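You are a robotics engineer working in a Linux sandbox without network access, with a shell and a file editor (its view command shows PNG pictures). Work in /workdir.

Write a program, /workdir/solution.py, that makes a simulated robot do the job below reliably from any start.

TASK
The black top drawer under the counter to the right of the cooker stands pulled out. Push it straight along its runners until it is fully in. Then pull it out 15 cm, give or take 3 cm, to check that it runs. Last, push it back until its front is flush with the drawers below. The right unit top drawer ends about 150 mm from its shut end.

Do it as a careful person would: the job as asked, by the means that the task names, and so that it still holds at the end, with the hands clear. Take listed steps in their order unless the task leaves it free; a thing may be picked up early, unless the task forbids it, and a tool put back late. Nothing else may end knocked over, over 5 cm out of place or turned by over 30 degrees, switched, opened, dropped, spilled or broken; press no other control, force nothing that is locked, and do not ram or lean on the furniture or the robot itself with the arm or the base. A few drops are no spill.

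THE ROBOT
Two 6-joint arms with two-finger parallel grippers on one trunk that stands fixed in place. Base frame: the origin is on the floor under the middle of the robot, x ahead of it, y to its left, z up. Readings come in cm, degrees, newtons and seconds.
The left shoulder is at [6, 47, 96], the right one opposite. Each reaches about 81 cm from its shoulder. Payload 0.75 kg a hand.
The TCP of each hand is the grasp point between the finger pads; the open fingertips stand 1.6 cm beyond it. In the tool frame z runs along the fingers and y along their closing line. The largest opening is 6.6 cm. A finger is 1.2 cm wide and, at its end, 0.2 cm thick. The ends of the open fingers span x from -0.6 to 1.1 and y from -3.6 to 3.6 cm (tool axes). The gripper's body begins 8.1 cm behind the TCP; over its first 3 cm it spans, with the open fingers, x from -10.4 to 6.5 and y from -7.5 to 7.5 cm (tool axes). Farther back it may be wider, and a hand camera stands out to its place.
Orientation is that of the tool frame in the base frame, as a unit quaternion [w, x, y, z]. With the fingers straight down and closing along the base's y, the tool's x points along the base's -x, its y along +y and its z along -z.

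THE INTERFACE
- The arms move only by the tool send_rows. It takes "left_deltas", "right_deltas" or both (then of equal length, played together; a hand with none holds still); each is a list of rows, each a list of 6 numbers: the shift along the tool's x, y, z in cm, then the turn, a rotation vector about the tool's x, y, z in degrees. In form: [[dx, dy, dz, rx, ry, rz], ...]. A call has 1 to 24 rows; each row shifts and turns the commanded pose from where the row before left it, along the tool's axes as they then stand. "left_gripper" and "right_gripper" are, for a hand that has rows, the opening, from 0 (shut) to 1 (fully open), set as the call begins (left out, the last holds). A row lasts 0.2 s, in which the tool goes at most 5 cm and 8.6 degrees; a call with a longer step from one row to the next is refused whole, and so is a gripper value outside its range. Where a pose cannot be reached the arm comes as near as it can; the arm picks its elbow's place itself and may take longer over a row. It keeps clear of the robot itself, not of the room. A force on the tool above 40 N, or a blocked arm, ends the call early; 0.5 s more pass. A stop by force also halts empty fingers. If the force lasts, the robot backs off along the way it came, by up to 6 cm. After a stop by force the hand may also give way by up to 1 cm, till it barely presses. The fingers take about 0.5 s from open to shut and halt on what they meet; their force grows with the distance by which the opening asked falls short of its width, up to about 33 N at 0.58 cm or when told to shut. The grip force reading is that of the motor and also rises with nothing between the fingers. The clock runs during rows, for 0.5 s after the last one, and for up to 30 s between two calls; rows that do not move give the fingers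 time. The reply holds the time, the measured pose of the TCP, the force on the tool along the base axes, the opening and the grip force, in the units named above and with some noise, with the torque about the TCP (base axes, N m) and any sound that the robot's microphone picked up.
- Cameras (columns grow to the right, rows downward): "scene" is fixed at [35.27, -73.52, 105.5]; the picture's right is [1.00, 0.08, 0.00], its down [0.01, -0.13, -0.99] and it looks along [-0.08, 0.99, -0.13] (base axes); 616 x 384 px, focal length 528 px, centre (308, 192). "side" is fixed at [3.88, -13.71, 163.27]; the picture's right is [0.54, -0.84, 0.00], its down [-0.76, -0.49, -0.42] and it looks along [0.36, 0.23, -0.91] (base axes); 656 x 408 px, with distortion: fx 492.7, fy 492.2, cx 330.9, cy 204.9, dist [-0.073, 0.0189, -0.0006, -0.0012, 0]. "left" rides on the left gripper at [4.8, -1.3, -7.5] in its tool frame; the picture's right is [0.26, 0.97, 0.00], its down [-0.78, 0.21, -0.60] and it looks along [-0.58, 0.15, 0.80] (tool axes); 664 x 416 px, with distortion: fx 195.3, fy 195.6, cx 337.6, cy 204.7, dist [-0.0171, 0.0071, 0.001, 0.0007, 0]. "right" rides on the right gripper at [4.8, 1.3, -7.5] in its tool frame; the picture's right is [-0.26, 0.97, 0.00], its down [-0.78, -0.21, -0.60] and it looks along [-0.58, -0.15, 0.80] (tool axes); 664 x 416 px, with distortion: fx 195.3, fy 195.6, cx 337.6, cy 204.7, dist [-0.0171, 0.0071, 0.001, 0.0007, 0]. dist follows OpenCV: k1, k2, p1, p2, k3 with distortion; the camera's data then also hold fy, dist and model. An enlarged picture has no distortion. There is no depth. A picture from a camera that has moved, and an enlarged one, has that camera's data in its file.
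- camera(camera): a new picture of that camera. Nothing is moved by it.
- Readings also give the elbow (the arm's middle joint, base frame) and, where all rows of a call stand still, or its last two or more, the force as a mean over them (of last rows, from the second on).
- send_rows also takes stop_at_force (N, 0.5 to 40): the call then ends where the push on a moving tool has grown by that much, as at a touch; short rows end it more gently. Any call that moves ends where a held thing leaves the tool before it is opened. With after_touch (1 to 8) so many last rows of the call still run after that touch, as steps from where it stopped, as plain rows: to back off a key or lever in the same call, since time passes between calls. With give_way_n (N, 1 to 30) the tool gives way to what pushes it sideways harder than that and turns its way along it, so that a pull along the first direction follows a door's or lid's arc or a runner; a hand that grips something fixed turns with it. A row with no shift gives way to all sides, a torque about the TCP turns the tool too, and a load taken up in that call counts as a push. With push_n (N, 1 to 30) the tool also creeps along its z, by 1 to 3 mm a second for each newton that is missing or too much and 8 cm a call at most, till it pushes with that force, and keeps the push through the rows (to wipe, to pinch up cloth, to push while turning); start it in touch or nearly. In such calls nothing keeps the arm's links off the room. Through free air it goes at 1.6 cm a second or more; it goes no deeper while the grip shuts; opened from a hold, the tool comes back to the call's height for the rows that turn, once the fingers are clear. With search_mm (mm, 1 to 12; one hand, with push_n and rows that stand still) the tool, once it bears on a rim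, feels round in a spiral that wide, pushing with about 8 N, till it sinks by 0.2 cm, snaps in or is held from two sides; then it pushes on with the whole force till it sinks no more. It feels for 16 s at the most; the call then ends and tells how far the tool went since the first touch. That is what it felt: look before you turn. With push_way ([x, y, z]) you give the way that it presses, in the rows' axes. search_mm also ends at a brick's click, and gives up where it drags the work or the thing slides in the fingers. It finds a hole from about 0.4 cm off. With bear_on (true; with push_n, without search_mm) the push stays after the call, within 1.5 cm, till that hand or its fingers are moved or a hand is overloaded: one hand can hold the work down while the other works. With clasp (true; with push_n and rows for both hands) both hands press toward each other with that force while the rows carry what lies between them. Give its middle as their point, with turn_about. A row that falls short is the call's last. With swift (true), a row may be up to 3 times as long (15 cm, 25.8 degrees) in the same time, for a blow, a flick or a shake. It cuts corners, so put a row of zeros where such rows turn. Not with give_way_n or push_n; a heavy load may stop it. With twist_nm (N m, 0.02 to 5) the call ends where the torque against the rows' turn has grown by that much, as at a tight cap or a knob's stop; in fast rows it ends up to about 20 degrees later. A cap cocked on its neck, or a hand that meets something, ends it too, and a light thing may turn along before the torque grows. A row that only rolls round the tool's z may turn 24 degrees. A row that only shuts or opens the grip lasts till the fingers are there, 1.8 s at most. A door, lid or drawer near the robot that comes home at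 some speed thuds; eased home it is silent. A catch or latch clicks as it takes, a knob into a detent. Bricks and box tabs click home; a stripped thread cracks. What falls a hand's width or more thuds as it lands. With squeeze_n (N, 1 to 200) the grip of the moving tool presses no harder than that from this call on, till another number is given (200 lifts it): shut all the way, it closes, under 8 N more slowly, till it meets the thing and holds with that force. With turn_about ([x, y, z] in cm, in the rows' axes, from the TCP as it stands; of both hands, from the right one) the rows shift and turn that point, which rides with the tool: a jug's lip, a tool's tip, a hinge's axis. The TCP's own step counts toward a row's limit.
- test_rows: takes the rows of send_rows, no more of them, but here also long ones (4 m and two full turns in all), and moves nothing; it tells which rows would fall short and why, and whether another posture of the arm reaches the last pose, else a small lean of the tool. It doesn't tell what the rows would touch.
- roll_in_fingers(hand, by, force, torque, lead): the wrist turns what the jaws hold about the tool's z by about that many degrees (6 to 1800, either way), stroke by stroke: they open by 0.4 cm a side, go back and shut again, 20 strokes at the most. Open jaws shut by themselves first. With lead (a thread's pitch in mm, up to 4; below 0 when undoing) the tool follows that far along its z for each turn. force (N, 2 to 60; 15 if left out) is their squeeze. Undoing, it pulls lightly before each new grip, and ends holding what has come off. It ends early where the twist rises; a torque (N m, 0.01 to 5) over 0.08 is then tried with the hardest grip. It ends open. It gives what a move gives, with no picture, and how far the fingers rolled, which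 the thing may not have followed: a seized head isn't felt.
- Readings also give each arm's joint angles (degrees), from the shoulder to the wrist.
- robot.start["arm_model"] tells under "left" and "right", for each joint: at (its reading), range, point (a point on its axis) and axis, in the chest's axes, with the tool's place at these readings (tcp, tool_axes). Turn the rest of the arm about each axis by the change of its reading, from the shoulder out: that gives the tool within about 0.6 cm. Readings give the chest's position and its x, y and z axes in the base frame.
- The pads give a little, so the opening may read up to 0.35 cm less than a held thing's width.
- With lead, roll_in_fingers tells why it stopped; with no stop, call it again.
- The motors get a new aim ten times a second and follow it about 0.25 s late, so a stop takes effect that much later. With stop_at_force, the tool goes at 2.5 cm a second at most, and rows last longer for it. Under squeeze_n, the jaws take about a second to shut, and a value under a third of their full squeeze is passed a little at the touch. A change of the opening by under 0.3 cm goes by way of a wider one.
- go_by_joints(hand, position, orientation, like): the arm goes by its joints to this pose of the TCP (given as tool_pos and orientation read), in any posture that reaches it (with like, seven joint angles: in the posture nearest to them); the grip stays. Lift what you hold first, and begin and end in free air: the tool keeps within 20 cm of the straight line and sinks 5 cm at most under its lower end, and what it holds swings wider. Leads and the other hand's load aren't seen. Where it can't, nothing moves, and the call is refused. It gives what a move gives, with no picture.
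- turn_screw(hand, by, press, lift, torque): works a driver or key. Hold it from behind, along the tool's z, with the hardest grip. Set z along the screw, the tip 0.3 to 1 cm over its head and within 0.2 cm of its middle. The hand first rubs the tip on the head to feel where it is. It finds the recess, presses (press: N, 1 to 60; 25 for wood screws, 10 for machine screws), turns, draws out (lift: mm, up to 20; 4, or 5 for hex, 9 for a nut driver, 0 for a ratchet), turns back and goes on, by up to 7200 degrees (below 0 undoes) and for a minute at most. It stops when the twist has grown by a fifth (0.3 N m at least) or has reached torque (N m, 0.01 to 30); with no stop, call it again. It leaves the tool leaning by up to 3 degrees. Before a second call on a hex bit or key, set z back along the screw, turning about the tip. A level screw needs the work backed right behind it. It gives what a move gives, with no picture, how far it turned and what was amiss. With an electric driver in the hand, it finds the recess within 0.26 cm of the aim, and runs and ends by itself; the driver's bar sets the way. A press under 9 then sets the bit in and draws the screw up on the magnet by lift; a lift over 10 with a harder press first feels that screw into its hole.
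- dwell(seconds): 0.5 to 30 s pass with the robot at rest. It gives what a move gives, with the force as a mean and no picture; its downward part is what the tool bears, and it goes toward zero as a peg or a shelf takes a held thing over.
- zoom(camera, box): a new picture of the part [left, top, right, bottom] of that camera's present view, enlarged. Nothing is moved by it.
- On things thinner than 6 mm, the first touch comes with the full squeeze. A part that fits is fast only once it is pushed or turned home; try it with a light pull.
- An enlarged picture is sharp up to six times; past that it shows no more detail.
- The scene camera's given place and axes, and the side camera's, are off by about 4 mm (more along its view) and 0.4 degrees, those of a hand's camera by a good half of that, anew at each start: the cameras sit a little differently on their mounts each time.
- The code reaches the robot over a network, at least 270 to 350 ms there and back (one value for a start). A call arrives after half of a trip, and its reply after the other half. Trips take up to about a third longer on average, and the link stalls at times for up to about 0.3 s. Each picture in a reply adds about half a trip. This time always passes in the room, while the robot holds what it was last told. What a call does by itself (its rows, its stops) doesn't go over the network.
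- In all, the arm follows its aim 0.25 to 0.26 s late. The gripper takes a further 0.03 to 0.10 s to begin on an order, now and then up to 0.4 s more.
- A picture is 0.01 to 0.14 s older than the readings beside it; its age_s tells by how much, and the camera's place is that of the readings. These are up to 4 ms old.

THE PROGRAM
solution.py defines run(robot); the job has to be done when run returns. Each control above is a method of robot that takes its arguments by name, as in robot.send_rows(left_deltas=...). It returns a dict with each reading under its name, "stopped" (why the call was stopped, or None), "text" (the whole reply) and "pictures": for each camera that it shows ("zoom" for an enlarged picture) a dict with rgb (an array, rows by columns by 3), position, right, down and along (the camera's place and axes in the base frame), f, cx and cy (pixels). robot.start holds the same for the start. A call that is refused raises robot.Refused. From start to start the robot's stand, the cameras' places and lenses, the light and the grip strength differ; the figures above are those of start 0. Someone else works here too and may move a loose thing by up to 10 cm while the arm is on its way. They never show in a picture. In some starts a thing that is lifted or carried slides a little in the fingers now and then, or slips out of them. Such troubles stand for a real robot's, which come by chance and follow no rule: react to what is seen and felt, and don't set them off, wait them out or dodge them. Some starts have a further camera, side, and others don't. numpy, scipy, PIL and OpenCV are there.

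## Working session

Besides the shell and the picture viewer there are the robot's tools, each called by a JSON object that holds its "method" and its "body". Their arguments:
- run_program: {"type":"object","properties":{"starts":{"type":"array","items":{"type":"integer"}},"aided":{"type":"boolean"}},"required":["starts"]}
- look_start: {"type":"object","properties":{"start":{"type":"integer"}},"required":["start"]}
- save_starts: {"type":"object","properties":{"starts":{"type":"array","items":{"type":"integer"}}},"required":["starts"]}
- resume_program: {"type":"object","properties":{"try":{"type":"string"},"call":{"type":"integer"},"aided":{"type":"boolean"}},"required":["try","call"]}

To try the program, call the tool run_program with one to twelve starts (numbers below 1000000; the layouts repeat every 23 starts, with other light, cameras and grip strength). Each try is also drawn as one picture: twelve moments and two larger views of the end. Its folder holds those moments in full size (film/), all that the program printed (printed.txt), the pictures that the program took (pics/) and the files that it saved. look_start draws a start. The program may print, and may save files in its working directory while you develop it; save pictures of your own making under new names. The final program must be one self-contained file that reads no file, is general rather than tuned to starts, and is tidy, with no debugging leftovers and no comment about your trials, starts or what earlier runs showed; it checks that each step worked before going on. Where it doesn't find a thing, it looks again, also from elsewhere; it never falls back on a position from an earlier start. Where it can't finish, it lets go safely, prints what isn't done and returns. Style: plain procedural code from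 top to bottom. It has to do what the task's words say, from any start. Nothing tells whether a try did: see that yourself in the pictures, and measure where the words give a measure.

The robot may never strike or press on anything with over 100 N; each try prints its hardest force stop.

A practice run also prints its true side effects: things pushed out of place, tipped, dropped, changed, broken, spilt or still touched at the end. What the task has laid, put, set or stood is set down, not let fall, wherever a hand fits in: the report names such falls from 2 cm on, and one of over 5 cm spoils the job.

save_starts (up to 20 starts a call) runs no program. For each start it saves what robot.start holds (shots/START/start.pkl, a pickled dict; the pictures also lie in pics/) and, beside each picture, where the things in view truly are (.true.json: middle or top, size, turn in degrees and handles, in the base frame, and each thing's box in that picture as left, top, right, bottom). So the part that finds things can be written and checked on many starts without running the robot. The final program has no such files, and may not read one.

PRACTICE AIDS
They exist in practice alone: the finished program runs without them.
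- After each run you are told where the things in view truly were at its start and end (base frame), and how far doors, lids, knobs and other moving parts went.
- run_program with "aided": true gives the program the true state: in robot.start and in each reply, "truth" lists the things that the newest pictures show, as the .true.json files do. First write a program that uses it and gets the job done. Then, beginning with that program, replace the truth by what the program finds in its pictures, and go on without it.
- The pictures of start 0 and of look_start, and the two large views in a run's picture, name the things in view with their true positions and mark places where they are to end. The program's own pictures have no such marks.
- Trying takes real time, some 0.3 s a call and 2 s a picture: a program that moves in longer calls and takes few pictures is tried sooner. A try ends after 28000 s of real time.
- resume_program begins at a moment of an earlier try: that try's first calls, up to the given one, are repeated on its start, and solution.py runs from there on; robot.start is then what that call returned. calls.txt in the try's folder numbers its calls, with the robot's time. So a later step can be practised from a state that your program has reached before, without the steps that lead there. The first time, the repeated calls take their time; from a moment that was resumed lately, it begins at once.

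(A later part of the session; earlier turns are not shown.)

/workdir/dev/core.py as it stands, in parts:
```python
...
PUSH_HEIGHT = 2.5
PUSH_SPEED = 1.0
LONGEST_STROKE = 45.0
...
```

{"method": "resume_program", "body": {"try": "005_start1", "call": 22, "aided": true}}

```text
start 1: the program ran to its end; ended at 73 s after 21 calls; force stops 0; side effects: none; picture: runs/006_start1/film.png
truly, at the start (base frame, cm): right unit top drawer middle [51.6, -5.5, 78.8], slid to 25.0 (shut 0.0, open 38.5); whisk middle [42.0, -5.0, 79.2], turned -90.0 degrees; rolling pin middle [60.0, -5.0, 79.3], turned -90.0 degrees; right back burner knob middle [39.6, 42.0, 80.7], turned to 0.0 degrees (shut 0.0, open 180.0); cookbook cover middle [76.5, -23.6, 94.9], turned to -0.0 degrees (shut 0.0, open 185.0); cookbook middle [76.5, -23.4, 93.5], turned -99.0 degrees
truly, at the end (base frame, cm): right unit top drawer middle [76.6, -5.5, 78.8], slid to -0.0 (shut 0.0, open 38.5); whisk middle [67.0, -5.0, 79.2], turned -90.0 degrees; right unit middle drawer middle [76.6, -5.5, 62.8], slid to 0.0 (shut 0.0, open 38.5); cookbook middle [76.5, -23.4, 93.5], turned -99.0 degrees; rolling pin middle [85.0, -5.0, 79.3], turned -90.0 degrees; cookbook cover middle [76.5, -23.6, 94.9], turned to -0.0 degrees (shut 0.0, open 185.0); right back burner knob middle [39.6, 42.0, 80.7], turned to 0.0 degrees (shut 0.0, open 180.0); salt box middle [91.0, 1.5, 93.8], turned -115.0 degrees; salt box lid middle [91.0, 1.5, 96.4], turned -115.0 degrees; right front burner knob middle [39.6, 51.5, 80.7], turned to 0.0 degrees (shut 0.0, open 180.0)
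truly, parts that move: right unit top drawer slides from 0 (shut) to 385 (open) mm: 250 at the start, -0 to 250 on the way, -0 at the end; right back burner knob turns from 0 (shut) to 180 (open) degrees: 0 at the start, 0 to 0 on the way, 0 at the end; cookbook cover turns from 0 (shut) to 185 (open) degrees: -0 at the start, -0 to -0 on the way, -0 at the end; right front burner knob turns from 0 (shut) to 180 (open) degrees: 0 at the start, 0 to 0 on the way, 0 at the end; right unit middle drawer slides from 0 (shut) to 385 (open) mm: 0 at the start, 0 to 0 on the way, 0 at the end
54.1 [55.03 -7.71 83.53] [55.4  -7.86 83.38] [-15.7, -12.7, 7.9] [2.1] True []
56.1 [55.26 -7.71 83.54] [55.65 -7.86 83.38] [-16.2, -13.4, 7.4] [1.87] True []
58.1 [55.56 -7.69 83.52] [55.9  -7.86 83.38] [-17.1, -14.0, 7.0] [1.57] True []
60.1 [55.78 -7.68 83.53] [56.15 -7.86 83.38] [-18.0, -13.6, 6.7] [1.34] True []
62.1 [56.04 -7.68 83.51] [56.4  -7.86 83.38] [-17.4, -14.4, 6.9] [1.08] True []
64.2 [56.32 -7.67 83.52] [56.65 -7.86 83.38] [-16.5, -14.0, 6.4] [0.79] True []
66.2 [56.6  -7.67 83.53] [56.9  -7.86 83.38] [-17.0, -14.7, 7.2] [0.51] True []
68.2 [56.85 -7.66 83.51] [57.15 -7.86 83.38] [-17.4, -14.4, 8.3] [0.29] True []
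70.2 [57.1  -7.62 83.48] [57.4  -7.86 83.38] [-18.1, -12.8, 7.4] [0.02] True []
72.2 [57.12 -7.47 83.44] [57.12 -7.47 83.44] [3.9, 3.5, 0.0] [-0.0] False []
```

```bash
cd /workdir; sed -i 's/^PUSH_SPEED = 1.0/PUSH_SPEED = 0.6/' dev/core.py; cat dev/core.py dev/wrap.py > solution.py
```

```text
(no output)
```

{"method": "run_program", "body": {"starts": [2,4,5,6,8,9], "aided": true}}

```text
start 2: the program ran to its end; ended at 176 s after 77 calls; force stops 0; side effects: none; picture: runs/007_start2/film.png
truly, at the start (base frame, cm): right unit top drawer middle [51.6, -0.5, 78.8], slid to 25.0 (shut 0.0, open 38.5); whisk middle [42.0, 0.0, 79.2], turned -90.0 degrees; rolling pin middle [60.0, 0.0, 79.3], turned -90.0 degrees; cookbook cover middle [76.5, -18.6, 94.9], turned to -0.0 degrees (shut 0.0, open 185.0); cookbook middle [76.5, -18.4, 93.5], turned -99.0 degrees; right back burner knob middle [39.6, 47.0, 80.7], turned to 0.0 degrees (shut 0.0, open 180.0)
truly, at the end (base frame, cm): right unit top drawer middle [76.6, -0.5, 78.8], slid to 0.01 (shut 0.0, open 38.5); right back burner knob middle [39.6, 47.0, 80.7], turned to 0.0 degrees (shut 0.0, open 180.0); right front burner knob middle [39.6, 56.5, 80.7], turned to 0.0 degrees (shut 0.0, open 180.0)
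truly, parts that move: right unit top drawer slides from 0 (shut) to 385 (open) mm: 250 at the start, -0 to 250 on the way, 0.1 at the end; cookbook cover turns from 0 (shut) to 185 (open) degrees: -0 at the start, -0 to -0 on the way, -0 at the end; right back burner knob turns from 0 (shut) to 180 (open) degrees: 0 at the start, 0 to 0 on the way, 0 at the end; right unit middle drawer slides from 0 (shut) to 385 (open) mm: 0 at the start, 0 to 0 on the way, 0 at the end; right front burner knob turns from 0 (shut) to 180 (open) degrees: 0 at the start, 0 to 0 on the way, 0 at the end
: 6.0}  []
locate
  look 14 locate left [22.07 10.36 90.94] -> [ 1.28  1.27 -0.11] [ 16.02   1.92 -28.56]
  look 15 locate left [24.67 17.47 89.71] -> [1.85 0.7  0.05] [ 16.67   1.59 -28.42]
     fit [0.8  0.93 0.93] head 0.1 misfit 0.05 now 15.33
  look 16 locate left [29.89 11.66 88.24] -> [1.44 0.78 0.08] [ 16.31   1.43 -28.32]
     fit [0.64 0.9  0.48] head -0.0 misfit 0.07 now 15.33
  look 17 locate left [33.04 10.43 85.87] -> [1.44 0.59 0.14] [ 16.4    1.25 -28.32]
     fit [0.61 0.87 0.42] head -0.1 misfit 0.06 now 15.33
Pulled the drawer out; it stands 15.4 cm from its shut end.
push_to_stop
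  mv 124.9 [36.22  0.72 85.34] err [-0.05 -0.14  1.32] F [-1.8, 1.6, 4.7] 0.0 {'speed': 6.0}  []
  mv 126.9 [38.63  0.7  83.4 ] err [-0.26 -0.08  0.75] F [-5.5, 14.5, 5.6] 0.0 {'speed': 3.0}  []
     truth {'H': array([38.3, -0.5, 80.9]), 'now': 15.33}
  mv 132.8 [41.24  0.68 83.27] err [-0.36 -0.1   0.85] F [-7.8, 15.2, 7.3] 0.0 {'speed': 0.6, 'stop': 15.4}  []
  mv 138.0 [43.87  0.65 83.13] err [-0.54 -0.42  0.79] F [-12.1, 15.5, 7.5] 0.0 {'speed': 0.6, 'stop': 13.1}  []
  mv 143.4 [46.56  0.63 83.09] err [-0.53 -0.45  0.73] F [-11.0, 14.7, 8.3] 0.0 {'speed': 0.6, 'stop': 8.8}  []
  mv 148.8 [49.26  0.61 83.09] err [-0.56 -0.54  0.66] F [-15.2, 16.0, 6.3] 0.0 {'speed': 0.6, 'stop': 9.9}  []
  mv 154.2 [51.96  0.58 83.09] err [-0.45 -0.72  0.55] F [-15.1, 16.9, 7.5] 0.0 {'speed': 0.6, 'stop': 8.0}  []
  mv 159.7 [54.66  0.56 83.09] err [-0.47 -0.76  0.53] F [-17.2, 17.3, 7.7] 0.0 {'speed': 0.6, 'stop': 8.0}  []
  mv 164.1 [57.36  0.53 83.09] err [-1.29 -1.    0.42] F [3.1, -3.6, -0.9] 0.0 {'speed': 0.6, 'stop': 8.0} stopped in row 18 (left hand): the force on the tool changed by as much as was asked; the  []
     truth {'H': array([53.6, -0.5, 80.9]), 'now': -0.0}
  mv 166.5 [47.07 -0.39 85.51] err [ 0.02  0.36 -1.51] F [8.9, -15.3, -11.4] 0.0 {'speed': 8.0}  []
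stands_out
  look 20 stands_out left [41.27 13.38 97.92] -> [-0.4   0.77 -0.19] [ -0.97   0.61 -16.25] [ -4.66   6.84 -17.47] [ -1.37   0.42 -28.85]
     fit [-3.46 -0.16  4.6 ] [-5.17 -0.16 -6.1 ] [ -5.39  -0.16 -16.64] head 1.0 misfit 0.65 now 0.01
  look 21 stands_out left [37.37 15.37 98.23] -> [ 0.02  0.96 -0.51] [ -0.57   0.93 -16.43] [ -1.     0.83 -29.09]
     fit [-0.38  0.96 -0.45] [ -0.86   0.96 -16.48] [ -1.29   0.96 -29.11] head 0.4 misfit 0.01 now 0.01
Pushed the drawer 15.1 cm to its stop; it is within 0.1 cm of the drawers below.
Done: the drawer ran in, out and in again, and is flush.

start 4: the program ran to its end; ended at 178 s after 75 calls; force stops 0; side effects: none; picture: runs/007_start4/film.png
truly, at the start (base frame, cm): right unit top drawer middle [51.6, -5.5, 78.8], slid to 25.0 (shut 0.0, open 38.5); whisk middle [42.0, -5.0, 79.2], turned -90.0 degrees; cookbook cover middle [76.5, -23.6, 94.9], turned to -0.0 degrees (shut 0.0, open 185.0); cookbook middle [76.5, -23.4, 93.5], turned -99.0 degrees; rolling pin middle [60.0, -5.0, 79.3], turned -90.0 degrees
truly, at the end (base frame, cm): right unit top drawer middle [76.6, -5.5, 78.8], slid to 0.01 (shut 0.0, open 38.5); right back burner knob middle [39.6, 42.0, 80.7], turned to 0.0 degrees (shut 0.0, open 180.0); right front burner knob middle [39.6, 51.5, 80.7], turned to 0.0 degrees (shut 0.0, open 180.0)
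truly, parts that move: right unit top drawer slides from 0 (shut) to 385 (open) mm: 250 at the start, -0 to 250 on the way, 0.1 at the end; cookbook cover turns from 0 (shut) to 185 (open) degrees: -0 at the start, -0 to -0 on the way, -0 at the end; right back burner knob turns from 0 (shut) to 180 (open) degrees: 0 at the start, 0 to 0 on the way, 0 at the end; right front burner knob turns from 0 (shut) to 180 (open) degrees: 0 at the start, 0 to 0 on the way, 0 at the end; right unit middle drawer slides from 0 (shut) to 385 (open) mm: 0 at the start, 0 to 0 on the way, 0 at the end
err [-0.08  0.05  0.03] F [-3.5, -2.4, -0.8] 0.7 {'speed': 3.0}  []
  fingers 0.55 3.58 moved [-0.08  0.02 -0.09] at [38.65 -6.14 79.52] [-2.4, 2.0, -1.6]
  mv 117.3 [33.26 -7.86 83.51] err [ 0.15 -0.12 -0.65] F [6.5, 10.3, -10.3] 3.6 {'speed': 6.0}  []
locate
  look 14 locate right [ 21.54 -17.13  89.31] -> [-1.21 -1.15 -2.2 ] [ 13.13  -1.53 -19.84]
  look 15 locate right [ 24.11 -24.07  89.48] -> [-0.91 -0.95 -2.24] [ 12.12  -2.21 -31.2 ]
     fit [-1.23 -0.84 -1.84] head 0.8 misfit 0.04 now 15.06
  look 16 locate right [ 28.21 -18.05  89.57] -> [-1.24 -1.01 -1.7 ]
     fit [-0.92 -0.8  -0.95] head 0.9 misfit 0.07 now 15.06
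  look 17 locate right [ 31.83 -16.62  84.25] -> [-0.48 -0.97 -1.65]
     fit [-0.2  -0.97 -1.14] head 0.3 misfit 0.13 now 15.06
Pulled the drawer out; it stands 15.0 cm from its shut end.
push_to_stop
  mv 129.7 [35.64 -6.89 83.8 ] err [-0.2  -0.03  0.71] F [-4.7, -10.7, 4.4] 0.0 {'speed': 6.0}  []
  mv 131.6 [38.05 -6.81 82.48] err [-0.17  0.04  0.75] F [-4.6, -10.0, 6.0] 0.0 {'speed': 3.0}  []
     truth {'H': array([38.5, -5.5, 80.9]), 'now': 15.06}
  mv 137.4 [40.66 -6.72 82.35] err [-0.5   0.17  0.64] F [-9.2, -11.2, 7.5] 0.0 {'speed': 0.6, 'stop': 16.0}  []
  mv 142.7 [43.28 -6.62 82.21] err [-0.53  0.29  0.56] F [-8.9, -11.5, 8.3] 0.0 {'speed': 0.6, 'stop': 11.4}  []
  mv 148.2 [45.95 -6.53 82.14] err [-0.45  0.36  0.61] F [-11.6, -10.8, 7.8] 0.0 {'speed': 0.6, 'stop': 11.7}  []
  mv 153.7 [48.65 -6.43 82.14] err [-0.47  0.45  0.62] F [-12.3, -11.1, 6.4] 0.0 {'speed': 0.6, 'stop': 9.0}  []
  mv 159.1 [51.35 -6.34 82.14] err [-0.36  0.55  0.61] F [-12.2, -12.6, 7.6] 0.0 {'speed': 0.6, 'stop': 8.3}  []
  mv 164.7 [54.05 -6.24 82.14] err [-0.35  0.75  0.53] F [-14.0, -12.0, 7.0] 0.0 {'speed': 0.6, 'stop': 8.4}  []
  mv 168.0 [56.74 -6.15 82.14] err [-1.97  0.88  0.41] F [2.0, 1.6, -1.1] 0.0 {'speed': 0.6, 'stop': 8.0} stopped in row 12 (right hand): the force on the tool changed by as much as was asked; the []
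     truth {'H': array([53.6, -5.5, 80.9]), 'now': -0.0}
  mv 170.7 [45.78 -5.59 84.55] err [ 0.22 -0.15 -1.17] F [8.6, 10.4, -10.9] 0.0 {'speed': 8.0}  []
stands_out
  look 20 stands_out right [ 40.42 -19.54  96.48] -> [-1.03  0.11  1.99] [ -0.89   1.05 -13.63] [ -0.74   1.83 -25.97]
     fit [-0.5  -0.06  0.57] [ -0.46  -0.06 -15.31] [ -0.43  -0.06 -27.63] head 0.0 misfit 0.01 now 0.01
Pushed the drawer 14.5 cm to its stop; it is within 0.0 cm of the drawers below.
Done: the drawer ran in, out and in again, and is flush.

start 5: the program ran to its end; ended at 172 s after 75 calls; force stops 0; side effects: none; picture: runs/007_start5/film.png
truly, at the start (base frame, cm): right unit top drawer middle [51.6, -0.5, 78.8], slid to 25.0 (shut 0.0, open 38.5); whisk middle [42.0, 0.0, 79.2], turned -90.0 degrees; rolling pin middle [60.0, 0.0, 79.3], turned -90.0 degrees; right back burner knob middle [39.6, 47.0, 80.7], turned to 0.0 degrees (shut 0.0, open 180.0); cookbook cover middle [76.5, -18.6, 94.9], turned to -0.0 degrees (shut 0.0, open 185.0)
truly, at the end (base frame, cm): right unit top drawer middle [76.5, -0.5, 78.8], slid to 0.05 (shut 0.0, open 38.5); right back burner knob middle [39.6, 47.0, 80.7], turned to 0.0 degrees (shut 0.0, open 180.0); right front burner knob middle [39.6, 56.5, 80.7], turned to 0.0 degrees (shut 0.0, open 180.0)
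truly, parts that move: right unit top drawer slides from 0 (shut) to 385 (open) mm: 250 at the start, -0 to 250 on the way, 0.5 at the end; right back burner knob turns from 0 (shut) to 180 (open) degrees: 0 at the start, 0 to 0 on the way, 0 at the end; cookbook cover turns from 0 (shut) to 185 (open) degrees: -0 at the start, -0 to -0 on the way, -0 at the end; right front burner knob turns from 0 (shut) to 180 (open) degrees: 0 at the start, 0 to 0 on the way, 0 at the end; right unit middle drawer slides from 0 (shut) to 385 (open) mm: 0 at the start, 0 to 0 on the way, 0 at the end
3.0}  []
  fingers 0.55 3.59 moved [-0.28  0.07 -0.16] at [37.82  0.63 79.33] [-1.5, 2.1, -3.2]
  mv 113.4 [32.51 -0.89 83.41] err [ 0.13 -0.02 -0.77] F [4.6, 15.8, -10.5] 3.63 {'speed': 6.0}  []
locate
  look 14 locate right [20.48 -9.16 89.46] -> [-3.58  1.83 -0.94] [ 10.61   3.   -17.49] [ 10.31   2.93 -29.58]
  look 15 locate right [ 22.87 -16.13  89.55] -> [-4.28  0.83 -0.9 ] [  9.79   2.24 -29.89]
     fit [-2.45  1.26 -2.36] head 0.4 misfit 0.07 now 14.79
  look 16 locate right [ 26.92 -10.46  90.34] -> [-3.59  1.29 -0.56] [ 10.38   2.53 -29.36]
     fit [-1.73  1.44 -0.72] head 0.7 misfit 0.16 now 14.79
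  look 17 locate right [31.03 -9.23 84.79] -> [-3.31  0.77 -0.85] [ 10.56   1.86 -29.88]
     fit [-1.53  1.37 -1.38] head 1.0 misfit 0.16 now 14.79
Pulled the drawer out; it stands 15.1 cm from its shut end.
push_to_stop
  mv 125.1 [34.64  0.54 83.61] err [-0.21 -0.09  0.82] F [-6.8, -14.8, 4.6] 0.0 {'speed': 6.0}  []
  mv 126.9 [37.04  0.54 82.18] err [-0.1 -0.   0.9] F [-6.4, -15.9, 6.1] 0.0 {'speed': 3.0}  []
     truth {'H': array([38.8, -0.5, 80.9]), 'now': 14.79}
  mv 132.6 [39.65  0.55 82.05] err [-0.48  0.22  0.8 ] F [-10.1, -17.6, 7.2] 0.0 {'speed': 0.6, 'stop': 14.6}  []
  mv 137.8 [42.27  0.55 81.91] err [-0.61  0.31  0.64] F [-11.6, -17.8, 7.1] 0.0 {'speed': 0.6, 'stop': 10.9}  []
  mv 143.2 [44.91  0.56 81.79] err [-0.69  0.44  0.63] F [-11.3, -15.3, 7.3] 0.0 {'speed': 0.6, 'stop': 9.4}  []
  mv 148.6 [47.61  0.57 81.79] err [-0.58  0.5   0.66] F [-13.6, -16.3, 7.0] 0.0 {'speed': 0.6, 'stop': 9.7}  []
  mv 154.0 [50.31  0.57 81.79] err [-0.46  0.62  0.7 ] F [-16.4, -18.8, 8.1] 0.0 {'speed': 0.6, 'stop': 8.0}  []
  mv 159.4 [53.01  0.58 81.79] err [-0.47  0.81  0.69] F [-17.0, -19.2, 8.7] 0.0 {'speed': 0.6, 'stop': 8.0}  []
  mv 162.8 [55.71  0.59 81.79] err [-2.02  0.93  0.69] F [2.9, 4.9, -2.0] 0.0 {'speed': 0.6, 'stop': 8.0} stopped in row 13 (right hand): the force on the tool changed by as much as was asked; the []
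     truth {'H': array([53.6, -0.5, 80.9]), 'now': -0.0}
  mv 165.2 [44.69  1.5  84.48] err [ 0.06 -0.16 -1.39] F [9.8, 18.2, -11.4] 0.0 {'speed': 8.0}  []
stands_out
  look 20 stands_out right [ 38.84 -12.27  96.06] -> [-1.12  1.74  2.3 ] [ -0.09   2.6  -13.49] [  0.58   3.17 -25.75]
     fit [0.01 1.52 1.04] [  0.79   1.52 -14.83] [  1.35   1.52 -27.08] head 0.7 misfit 0.01 now 0.05
Pushed the drawer 14.4 cm to its stop; it is within 0.1 cm of the drawers below.
Done: the drawer ran in, out and in again, and is flush.

start 6: the program ran to its end; ended at 178 s after 75 calls; force stops 0; side effects: none; picture: runs/007_start6/film.png
truly, at the start (base frame, cm): right unit top drawer middle [51.6, 4.5, 78.8], slid to 25.0 (shut 0.0, open 38.5); whisk middle [42.0, 5.0, 79.2], turned -90.0 degrees; rolling pin middle [60.0, 5.0, 79.3], turned -90.0 degrees; right back burner knob middle [39.6, 52.0, 80.7], turned to 0.0 degrees (shut 0.0, open 180.0)
truly, at the end (base frame, cm): right unit top drawer middle [76.6, 4.5, 78.8], slid to -0.0 (shut 0.0, open 38.5); right back burner knob middle [39.6, 52.0, 80.7], turned to 0.0 degrees (shut 0.0, open 180.0)
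truly, parts that move: right unit top drawer slides from 0 (shut) to 385 (open) mm: 250 at the start, -0 to 250 on the way, -0 at the end; right back burner knob turns from 0 (shut) to 180 (open) degrees: 0 at the start, 0 to 0 on the way, 0 at the end; cookbook cover turns from 0 (shut) to 185 (open) degrees: -0 at the start, -0 to -0 on the way, -0 at the end; right front burner knob turns from 0 (shut) to 180 (open) degrees: 0 at the start, 0 to 0 on the way, 0 at the end; right unit middle drawer slides from 0 (shut) to 385 (open) mm: 0 at the start, 0 to 0 on the way, 0 at the end
5.21 79.72] err [-0.18  0.02  0.  ] F [1.2, -2.4, -1.5] 0.75 {'speed': 3.0}  []
  fingers 0.55 3.63 moved [ 0.01  0.04 -0.06] at [38.88  5.27 79.66] [0.7, -4.0, -3.4]
  mv 117.0 [33.49  6.83 83.65] err [ 0.16  0.07 -0.74] F [6.0, -12.0, -11.4] 3.66 {'speed': 6.0}  []
locate
  look 14 locate left [22.01 16.07 89.58] -> [-0.67  1.31 -1.74]
  look 15 locate left [24.26 23.35 89.43] -> [-0.13  1.   -1.69] [ 12.92   1.64 -31.19]
     fit [-0.89  0.95 -1.58] head -0.9 misfit 0.06 now 15.0
  look 16 locate left [28.48 17.22 88.46] -> [-0.48  1.06 -1.32] [ 12.49   1.41 -30.6 ]
     fit [-0.52  0.99 -0.85] head -0.6 misfit 0.07 now 15.0
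  look 17 locate left [32.14 15.94 84.43] -> [ 0.1   0.96 -1.12]
     fit [-0.08  1.12 -0.71] head 0.0 misfit 0.10 now 15.0
Pulled the drawer out; it stands 15.0 cm from its shut end.
push_to_stop
  mv 129.3 [35.86  6.04 84.22] err [-0.33  0.22  0.69] F [-4.1, 10.4, 5.8] 0.0 {'speed': 6.0}  []
  mv 131.1 [38.27  5.96 82.91] err [-0.33  0.09  0.58] F [-5.5, 11.8, 5.5] 0.0 {'speed': 3.0}  []
     truth {'H': array([38.6,  4.5, 80.9]), 'now': 15.0}
  mv 137.1 [40.88  5.89 82.77] err [-0.6  -0.2   0.63] F [-10.5, 12.8, 7.9] 0.0 {'speed': 0.6, 'stop': 15.2}  []
  mv 142.3 [43.51  5.81 82.63] err [-0.7  -0.19  0.47] F [-10.9, 12.7, 7.7] 0.0 {'speed': 0.6, 'stop': 10.1}  []
  mv 147.8 [46.18  5.73 82.58] err [-0.61 -0.32  0.53] F [-11.5, 13.2, 8.7] 0.0 {'speed': 0.6, 'stop': 9.7}  []
  mv 153.3 [48.88  5.65 82.58] err [-0.6  -0.46  0.54] F [-14.0, 13.2, 7.0] 0.0 {'speed': 0.6, 'stop': 9.1}  []
  mv 158.7 [51.58  5.57 82.58] err [-0.6  -0.65  0.46] F [-14.7, 13.8, 7.5] 0.0 {'speed': 0.6, 'stop': 8.0}  []
  mv 164.2 [54.28  5.49 82.58] err [-0.56 -0.79  0.37] F [-16.7, 14.3, 7.4] 0.0 {'speed': 0.6, 'stop': 8.0}  []
  mv 167.8 [56.97  5.41 82.58] err [-2.05 -0.9   0.27] F [1.8, -0.2, -0.2] 0.0 {'speed': 0.6, 'stop': 8.0} stopped in row 14 (left hand): the force on the tool changed by as much as was asked; the  ['heard: thud']
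     truth {'H': array([53.6,  4.5, 80.9]), 'now': -0.0}
  mv 170.6 [45.92  4.78 84.85] err [ 0.22  0.29 -1.31] F [8.9, -13.2, -11.5] 0.0 {'speed': 8.0}  []
stands_out
  look 20 stands_out left [40.39 18.7  96.78] -> [-0.54 -0.25  1.71] [ -0.83  -1.21 -13.73] [ -1.    -2.06 -25.88]
     fit [-0.38  0.03  0.28] [ -0.68   0.03 -15.54] [ -0.95   0.03 -27.74] head 0.4 misfit 0.02 now -0.0
Pushed the drawer 14.4 cm to its stop; it is within 0.0 cm of the drawers below.
Done: the drawer ran in, out and in again, and is flush.

start 8: the program ran to its end; ended at 204 s after 96 calls; force stops 0; side effects: none; picture: runs/007_start8/film.png
truly, at the start (base frame, cm): right unit top drawer middle [51.6, -0.5, 78.8], slid to 25.0 (shut 0.0, open 38.5); whisk middle [42.0, 0.0, 79.2], turned -90.0 degrees; rolling pin middle [60.0, 0.0, 79.3], turned -90.0 degrees
truly, at the end (base frame, cm): right unit top drawer middle [76.5, -0.5, 78.8], slid to 0.04 (shut 0.0, open 38.5); right back burner knob middle [39.6, 47.0, 80.7], turned to 0.0 degrees (shut 0.0, open 180.0); right front burner knob middle [39.6, 56.5, 80.7], turned to 0.0 degrees (shut 0.0, open 180.0)
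truly, parts that move: right unit top drawer slides from 0 (shut) to 385 (open) mm: 250 at the start, -0 to 250 on the way, 0.4 at the end; right back burner knob turns from 0 (shut) to 180 (open) degrees: 0 at the start, 0 to 0 on the way, 0 at the end; right front burner knob turns from 0 (shut) to 180 (open) degrees: 0 at the start, 0 to 0 on the way, 0 at the end; cookbook cover turns from 0 (shut) to 185 (open) degrees: -0 at the start, -0 to -0 on the way, -0 at the end; right unit middle drawer slides from 0 (shut) to 385 (open) mm: 0 at the start, 0 to 0 on the way, 0 at the end
, -1.3] 0.79 {'speed': 3.0}  []
  fingers 0.55 3.58 moved [ 0.02 -0.05 -0.05] at [37.77  0.86 80.64] [-1.2, -2.4, -1.5]
  mv 143.4 [32.2  -0.49 84.65] err [ 0.   -0.13 -0.7 ] F [3.9, 12.9, -8.6] 3.58 {'speed': 6.0}  []
locate
  look 23 locate right [20.34 -8.72 91.01] -> [-2.1   1.93  0.99] [ 13.65   3.45 -27.  ]
  look 24 locate right [ 22.64 -15.79  89.86] -> [-3.    0.93  0.97] [ 13.09   3.05 -27.56]
     fit [-1.33  1.1  -0.89] head -0.5 misfit 0.08 now 15.17
  look 25 locate right [ 27.43 -10.72  90.42] -> [-2.13  1.29  0.75] [ 13.78   2.87 -27.63]
     fit [-0.99  1.2  -0.21] head -0.3 misfit 0.11 now 15.17
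  look 26 locate right [31.34 -9.49 85.41] -> [-2.41  0.86  0.44] [ 13.39   2.54 -28.09]
     fit [-1.24  1.32 -0.29] head 0.2 misfit 0.11 now 15.17
Pulled the drawer out; it stands 15.1 cm from its shut end.
push_to_stop
  mv 155.4 [34.54  0.49 84.7 ] err [-0.2   0.11  0.9 ] F [-1.8, -5.5, 3.9] 0.0 {'speed': 6.0}  []
  mv 157.4 [36.94  0.49 83.19] err [-0.18  0.14  0.82] F [-4.7, -13.7, 5.0] 0.0 {'speed': 3.0}  []
     truth {'H': array([38.4, -0.5, 80.9]), 'now': 15.17}
  mv 163.2 [39.55  0.49 83.06] err [-0.38  0.16  0.86] F [-6.2, -7.4, 5.7] 0.0 {'speed': 0.6, 'stop': 16.3}  []
  mv 168.4 [42.17  0.48 82.92] err [-0.81  0.44  0.69] F [-10.4, -11.7, 5.9] 0.0 {'speed': 0.6, 'stop': 14.8}  []
  mv 173.9 [44.81  0.48 82.79] err [-0.85  0.5   0.66] F [-11.0, -13.8, 5.6] 0.0 {'speed': 0.6, 'stop': 10.6}  []
  mv 179.3 [47.51  0.47 82.79] err [-0.76  0.56  0.65] F [-11.8, -14.4, 6.1] 0.0 {'speed': 0.6, 'stop': 10.0}  []
  mv 184.8 [50.21  0.47 82.79] err [-0.6   0.6   0.67] F [-13.8, -15.4, 7.5] 0.0 {'speed': 0.6, 'stop': 9.2}  []
  mv 190.2 [52.91  0.46 82.79] err [-0.64  0.76  0.63] F [-15.3, -15.9, 6.7] 0.0 {'speed': 0.6, 'stop': 8.0}  []
  mv 194.7 [55.61  0.46 82.79] err [-1.54  1.02  0.56] F [2.3, 3.0, -1.2] 0.0 {'speed': 0.6, 'stop': 8.0} stopped in row 18 (right hand): the force on the tool changed by as much as was asked; the []
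     truth {'H': array([53.6, -0.5, 80.9]), 'now': -0.0}
  mv 197.2 [45.07  1.5  85.35] err [ 0.15 -0.27 -1.29] F [7.7, 14.7, -9.6] 0.0 {'speed': 8.0}  []
stands_out
  look 29 stands_out right [ 39.08 -12.1   97.26] -> [0.17 0.7  0.77] [  1.03   0.61 -15.32] [  1.58   0.44 -27.67]
     fit [0.47 0.71 0.83] [  1.21   0.71 -15.12] [  1.79   0.71 -27.51] head 0.4 misfit 0.01 now 0.04
Pushed the drawer 14.9 cm to its stop; it is within 0.0 cm of the drawers below.
Done: the drawer ran in, out and in again, and is flush.

start 9: the program ran to its end; ended at 175 s after 75 calls; force stops 0; side effects: none; picture: runs/007_start9/film.png
truly, at the start (base frame, cm): right unit top drawer middle [51.6, 4.5, 78.8], slid to 25.0 (shut 0.0, open 38.5); whisk middle [42.0, 5.0, 79.2], turned -90.0 degrees; rolling pin middle [60.0, 5.0, 79.3], turned -90.0 degrees; right back burner knob middle [39.6, 52.0, 80.7], turned to 0.0 degrees (shut 0.0, open 180.0); cookbook cover middle [76.5, -13.6, 94.9], turned to -0.0 degrees (shut 0.0, open 185.0); cookbook middle [76.5, -13.4, 93.5], turned -99.0 degrees
truly, at the end (base frame, cm): right unit top drawer middle [76.6, 4.5, 78.8], slid to 0.01 (shut 0.0, open 38.5); right back burner knob middle [39.6, 52.0, 80.7], turned to 0.0 degrees (shut 0.0, open 180.0)
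truly, parts that move: right unit top drawer slides from 0 (shut) to 385 (open) mm: 250 at the start, -0 to 250 on the way, 0.1 at the end; right back burner knob turns from 0 (shut) to 180 (open) degrees: 0 at the start, 0 to 0 on the way, 0 at the end; cookbook cover turns from 0 (shut) to 185 (open) degrees: -0 at the start, -0 to -0 on the way, -0 at the end; right unit middle drawer slides from 0 (shut) to 385 (open) mm: 0 at the start, 0 to 0 on the way, 0 at the end; right front burner knob turns from 0 (shut) to 180 (open) degrees: 0 at the start, 0 to 0 on the way, 0 at the end
, -1.4] 0.9 {'speed': 3.0}  []
  fingers 0.55 3.6 moved [-0.01  0.22 -0.16] at [39.07  4.27 81.11] [-2.9, 4.9, -1.6]
  mv 114.6 [33.49  5.47 85.21] err [ 0.15  0.1  -0.53] F [4.7, -11.0, -8.9] 3.6 {'speed': 6.0}  []
locate
  look 14 locate left [21.73 13.92 91.54] -> [ 0.27 -0.33  1.25] [ 16.13  -0.42 -14.94] [ 16.36   0.05 -26.64]
  look 15 locate left [24.01 20.94 90.43] -> [ 0.11 -0.33  0.9 ] [ 16.08  -0.08 -26.85]
     fit [ 0.23 -0.28  1.15] head 0.2 misfit 0.04 now 14.99
  look 16 locate left [29.18 15.43 88.32] -> [ 0.28 -0.39  0.8 ] [ 16.38  -0.07 -27.1 ]
     fit [ 0.19 -0.33  0.93] head 0.1 misfit 0.04 now 14.99
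  look 17 locate left [32.56 14.33 86.2 ] -> [ 0.14 -0.34  0.7 ] [ 16.45  -0.13 -27.37]
     fit [ 0.19 -0.35  0.85] head 0.0 misfit 0.04 now 14.99
Pulled the drawer out; it stands 15.1 cm from its shut end.
push_to_stop
  mv 126.8 [36.1   4.47 85.77] err [ 0.01 -0.19  1.15] F [-1.3, -1.6, 4.3] 0.0 {'speed': 6.0}  []
  mv 128.7 [38.51  4.49 84.  ] err [-0.23 -0.09  0.83] F [-4.2, 7.3, 4.9] 0.0 {'speed': 3.0}  []
     truth {'H': array([38.6,  4.5, 80.9]), 'now': 14.99}
  mv 134.5 [41.13  4.5  83.87] err [-0.29 -0.03  0.81] F [-6.8, 10.5, 6.3] 0.0 {'speed': 0.6, 'stop': 16.8}  []
  mv 139.7 [43.75  4.51 83.73] err [-0.55 -0.39  0.74] F [-7.1, 8.8, 7.7] 0.0 {'speed': 0.6, 'stop': 14.3}  []
  mv 145.3 [46.44  4.53 83.68] err [-0.53 -0.42  0.69] F [-12.1, 11.7, 6.1] 0.0 {'speed': 0.6, 'stop': 13.9}  []
  mv 150.7 [49.14  4.54 83.68] err [-0.43 -0.54  0.63] F [-13.5, 12.5, 5.8] 0.0 {'speed': 0.6, 'stop': 9.0}  []
  mv 156.1 [51.84  4.55 83.68] err [-0.38 -0.57  0.58] F [-14.0, 11.7, 6.0] 0.0 {'speed': 0.6, 'stop': 8.0}  []
  mv 161.6 [54.54  4.57 83.68] err [-0.3  -0.73  0.49] F [-14.3, 13.2, 7.0] 0.0 {'speed': 0.6, 'stop': 8.0}  []
  mv 165.5 [57.24  4.58 83.68] err [-1.59 -0.91  0.41] F [-0.2, -0.7, 1.2] 0.0 {'speed': 0.6, 'stop': 8.0} stopped in row 15 (left hand): the force on the tool changed by as much as was asked; the  []
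     truth {'H': array([53.6,  4.5, 80.9]), 'now': -0.0}
  mv 168.1 [46.65  3.62 86.09] err [ 0.18  0.25 -1.21] F [8.8, -11.5, -9.6] 0.0 {'speed': 8.0}  []
stands_out
  look 20 stands_out left [40.79 17.3  98.53] -> [ 0.07  0.5  -0.7 ] [  0.18   1.21 -16.91] [  0.24   1.84 -29.45]
     fit [0.29 0.24 0.14] [  0.34   0.24 -15.84] [  0.41   0.24 -28.36] head -0.8 misfit 0.01 now 0.01
Pushed the drawer 14.8 cm to its stop; it is within 0.0 cm of the drawers below.
Done: the drawer ran in, out and in again, and is flush.
```

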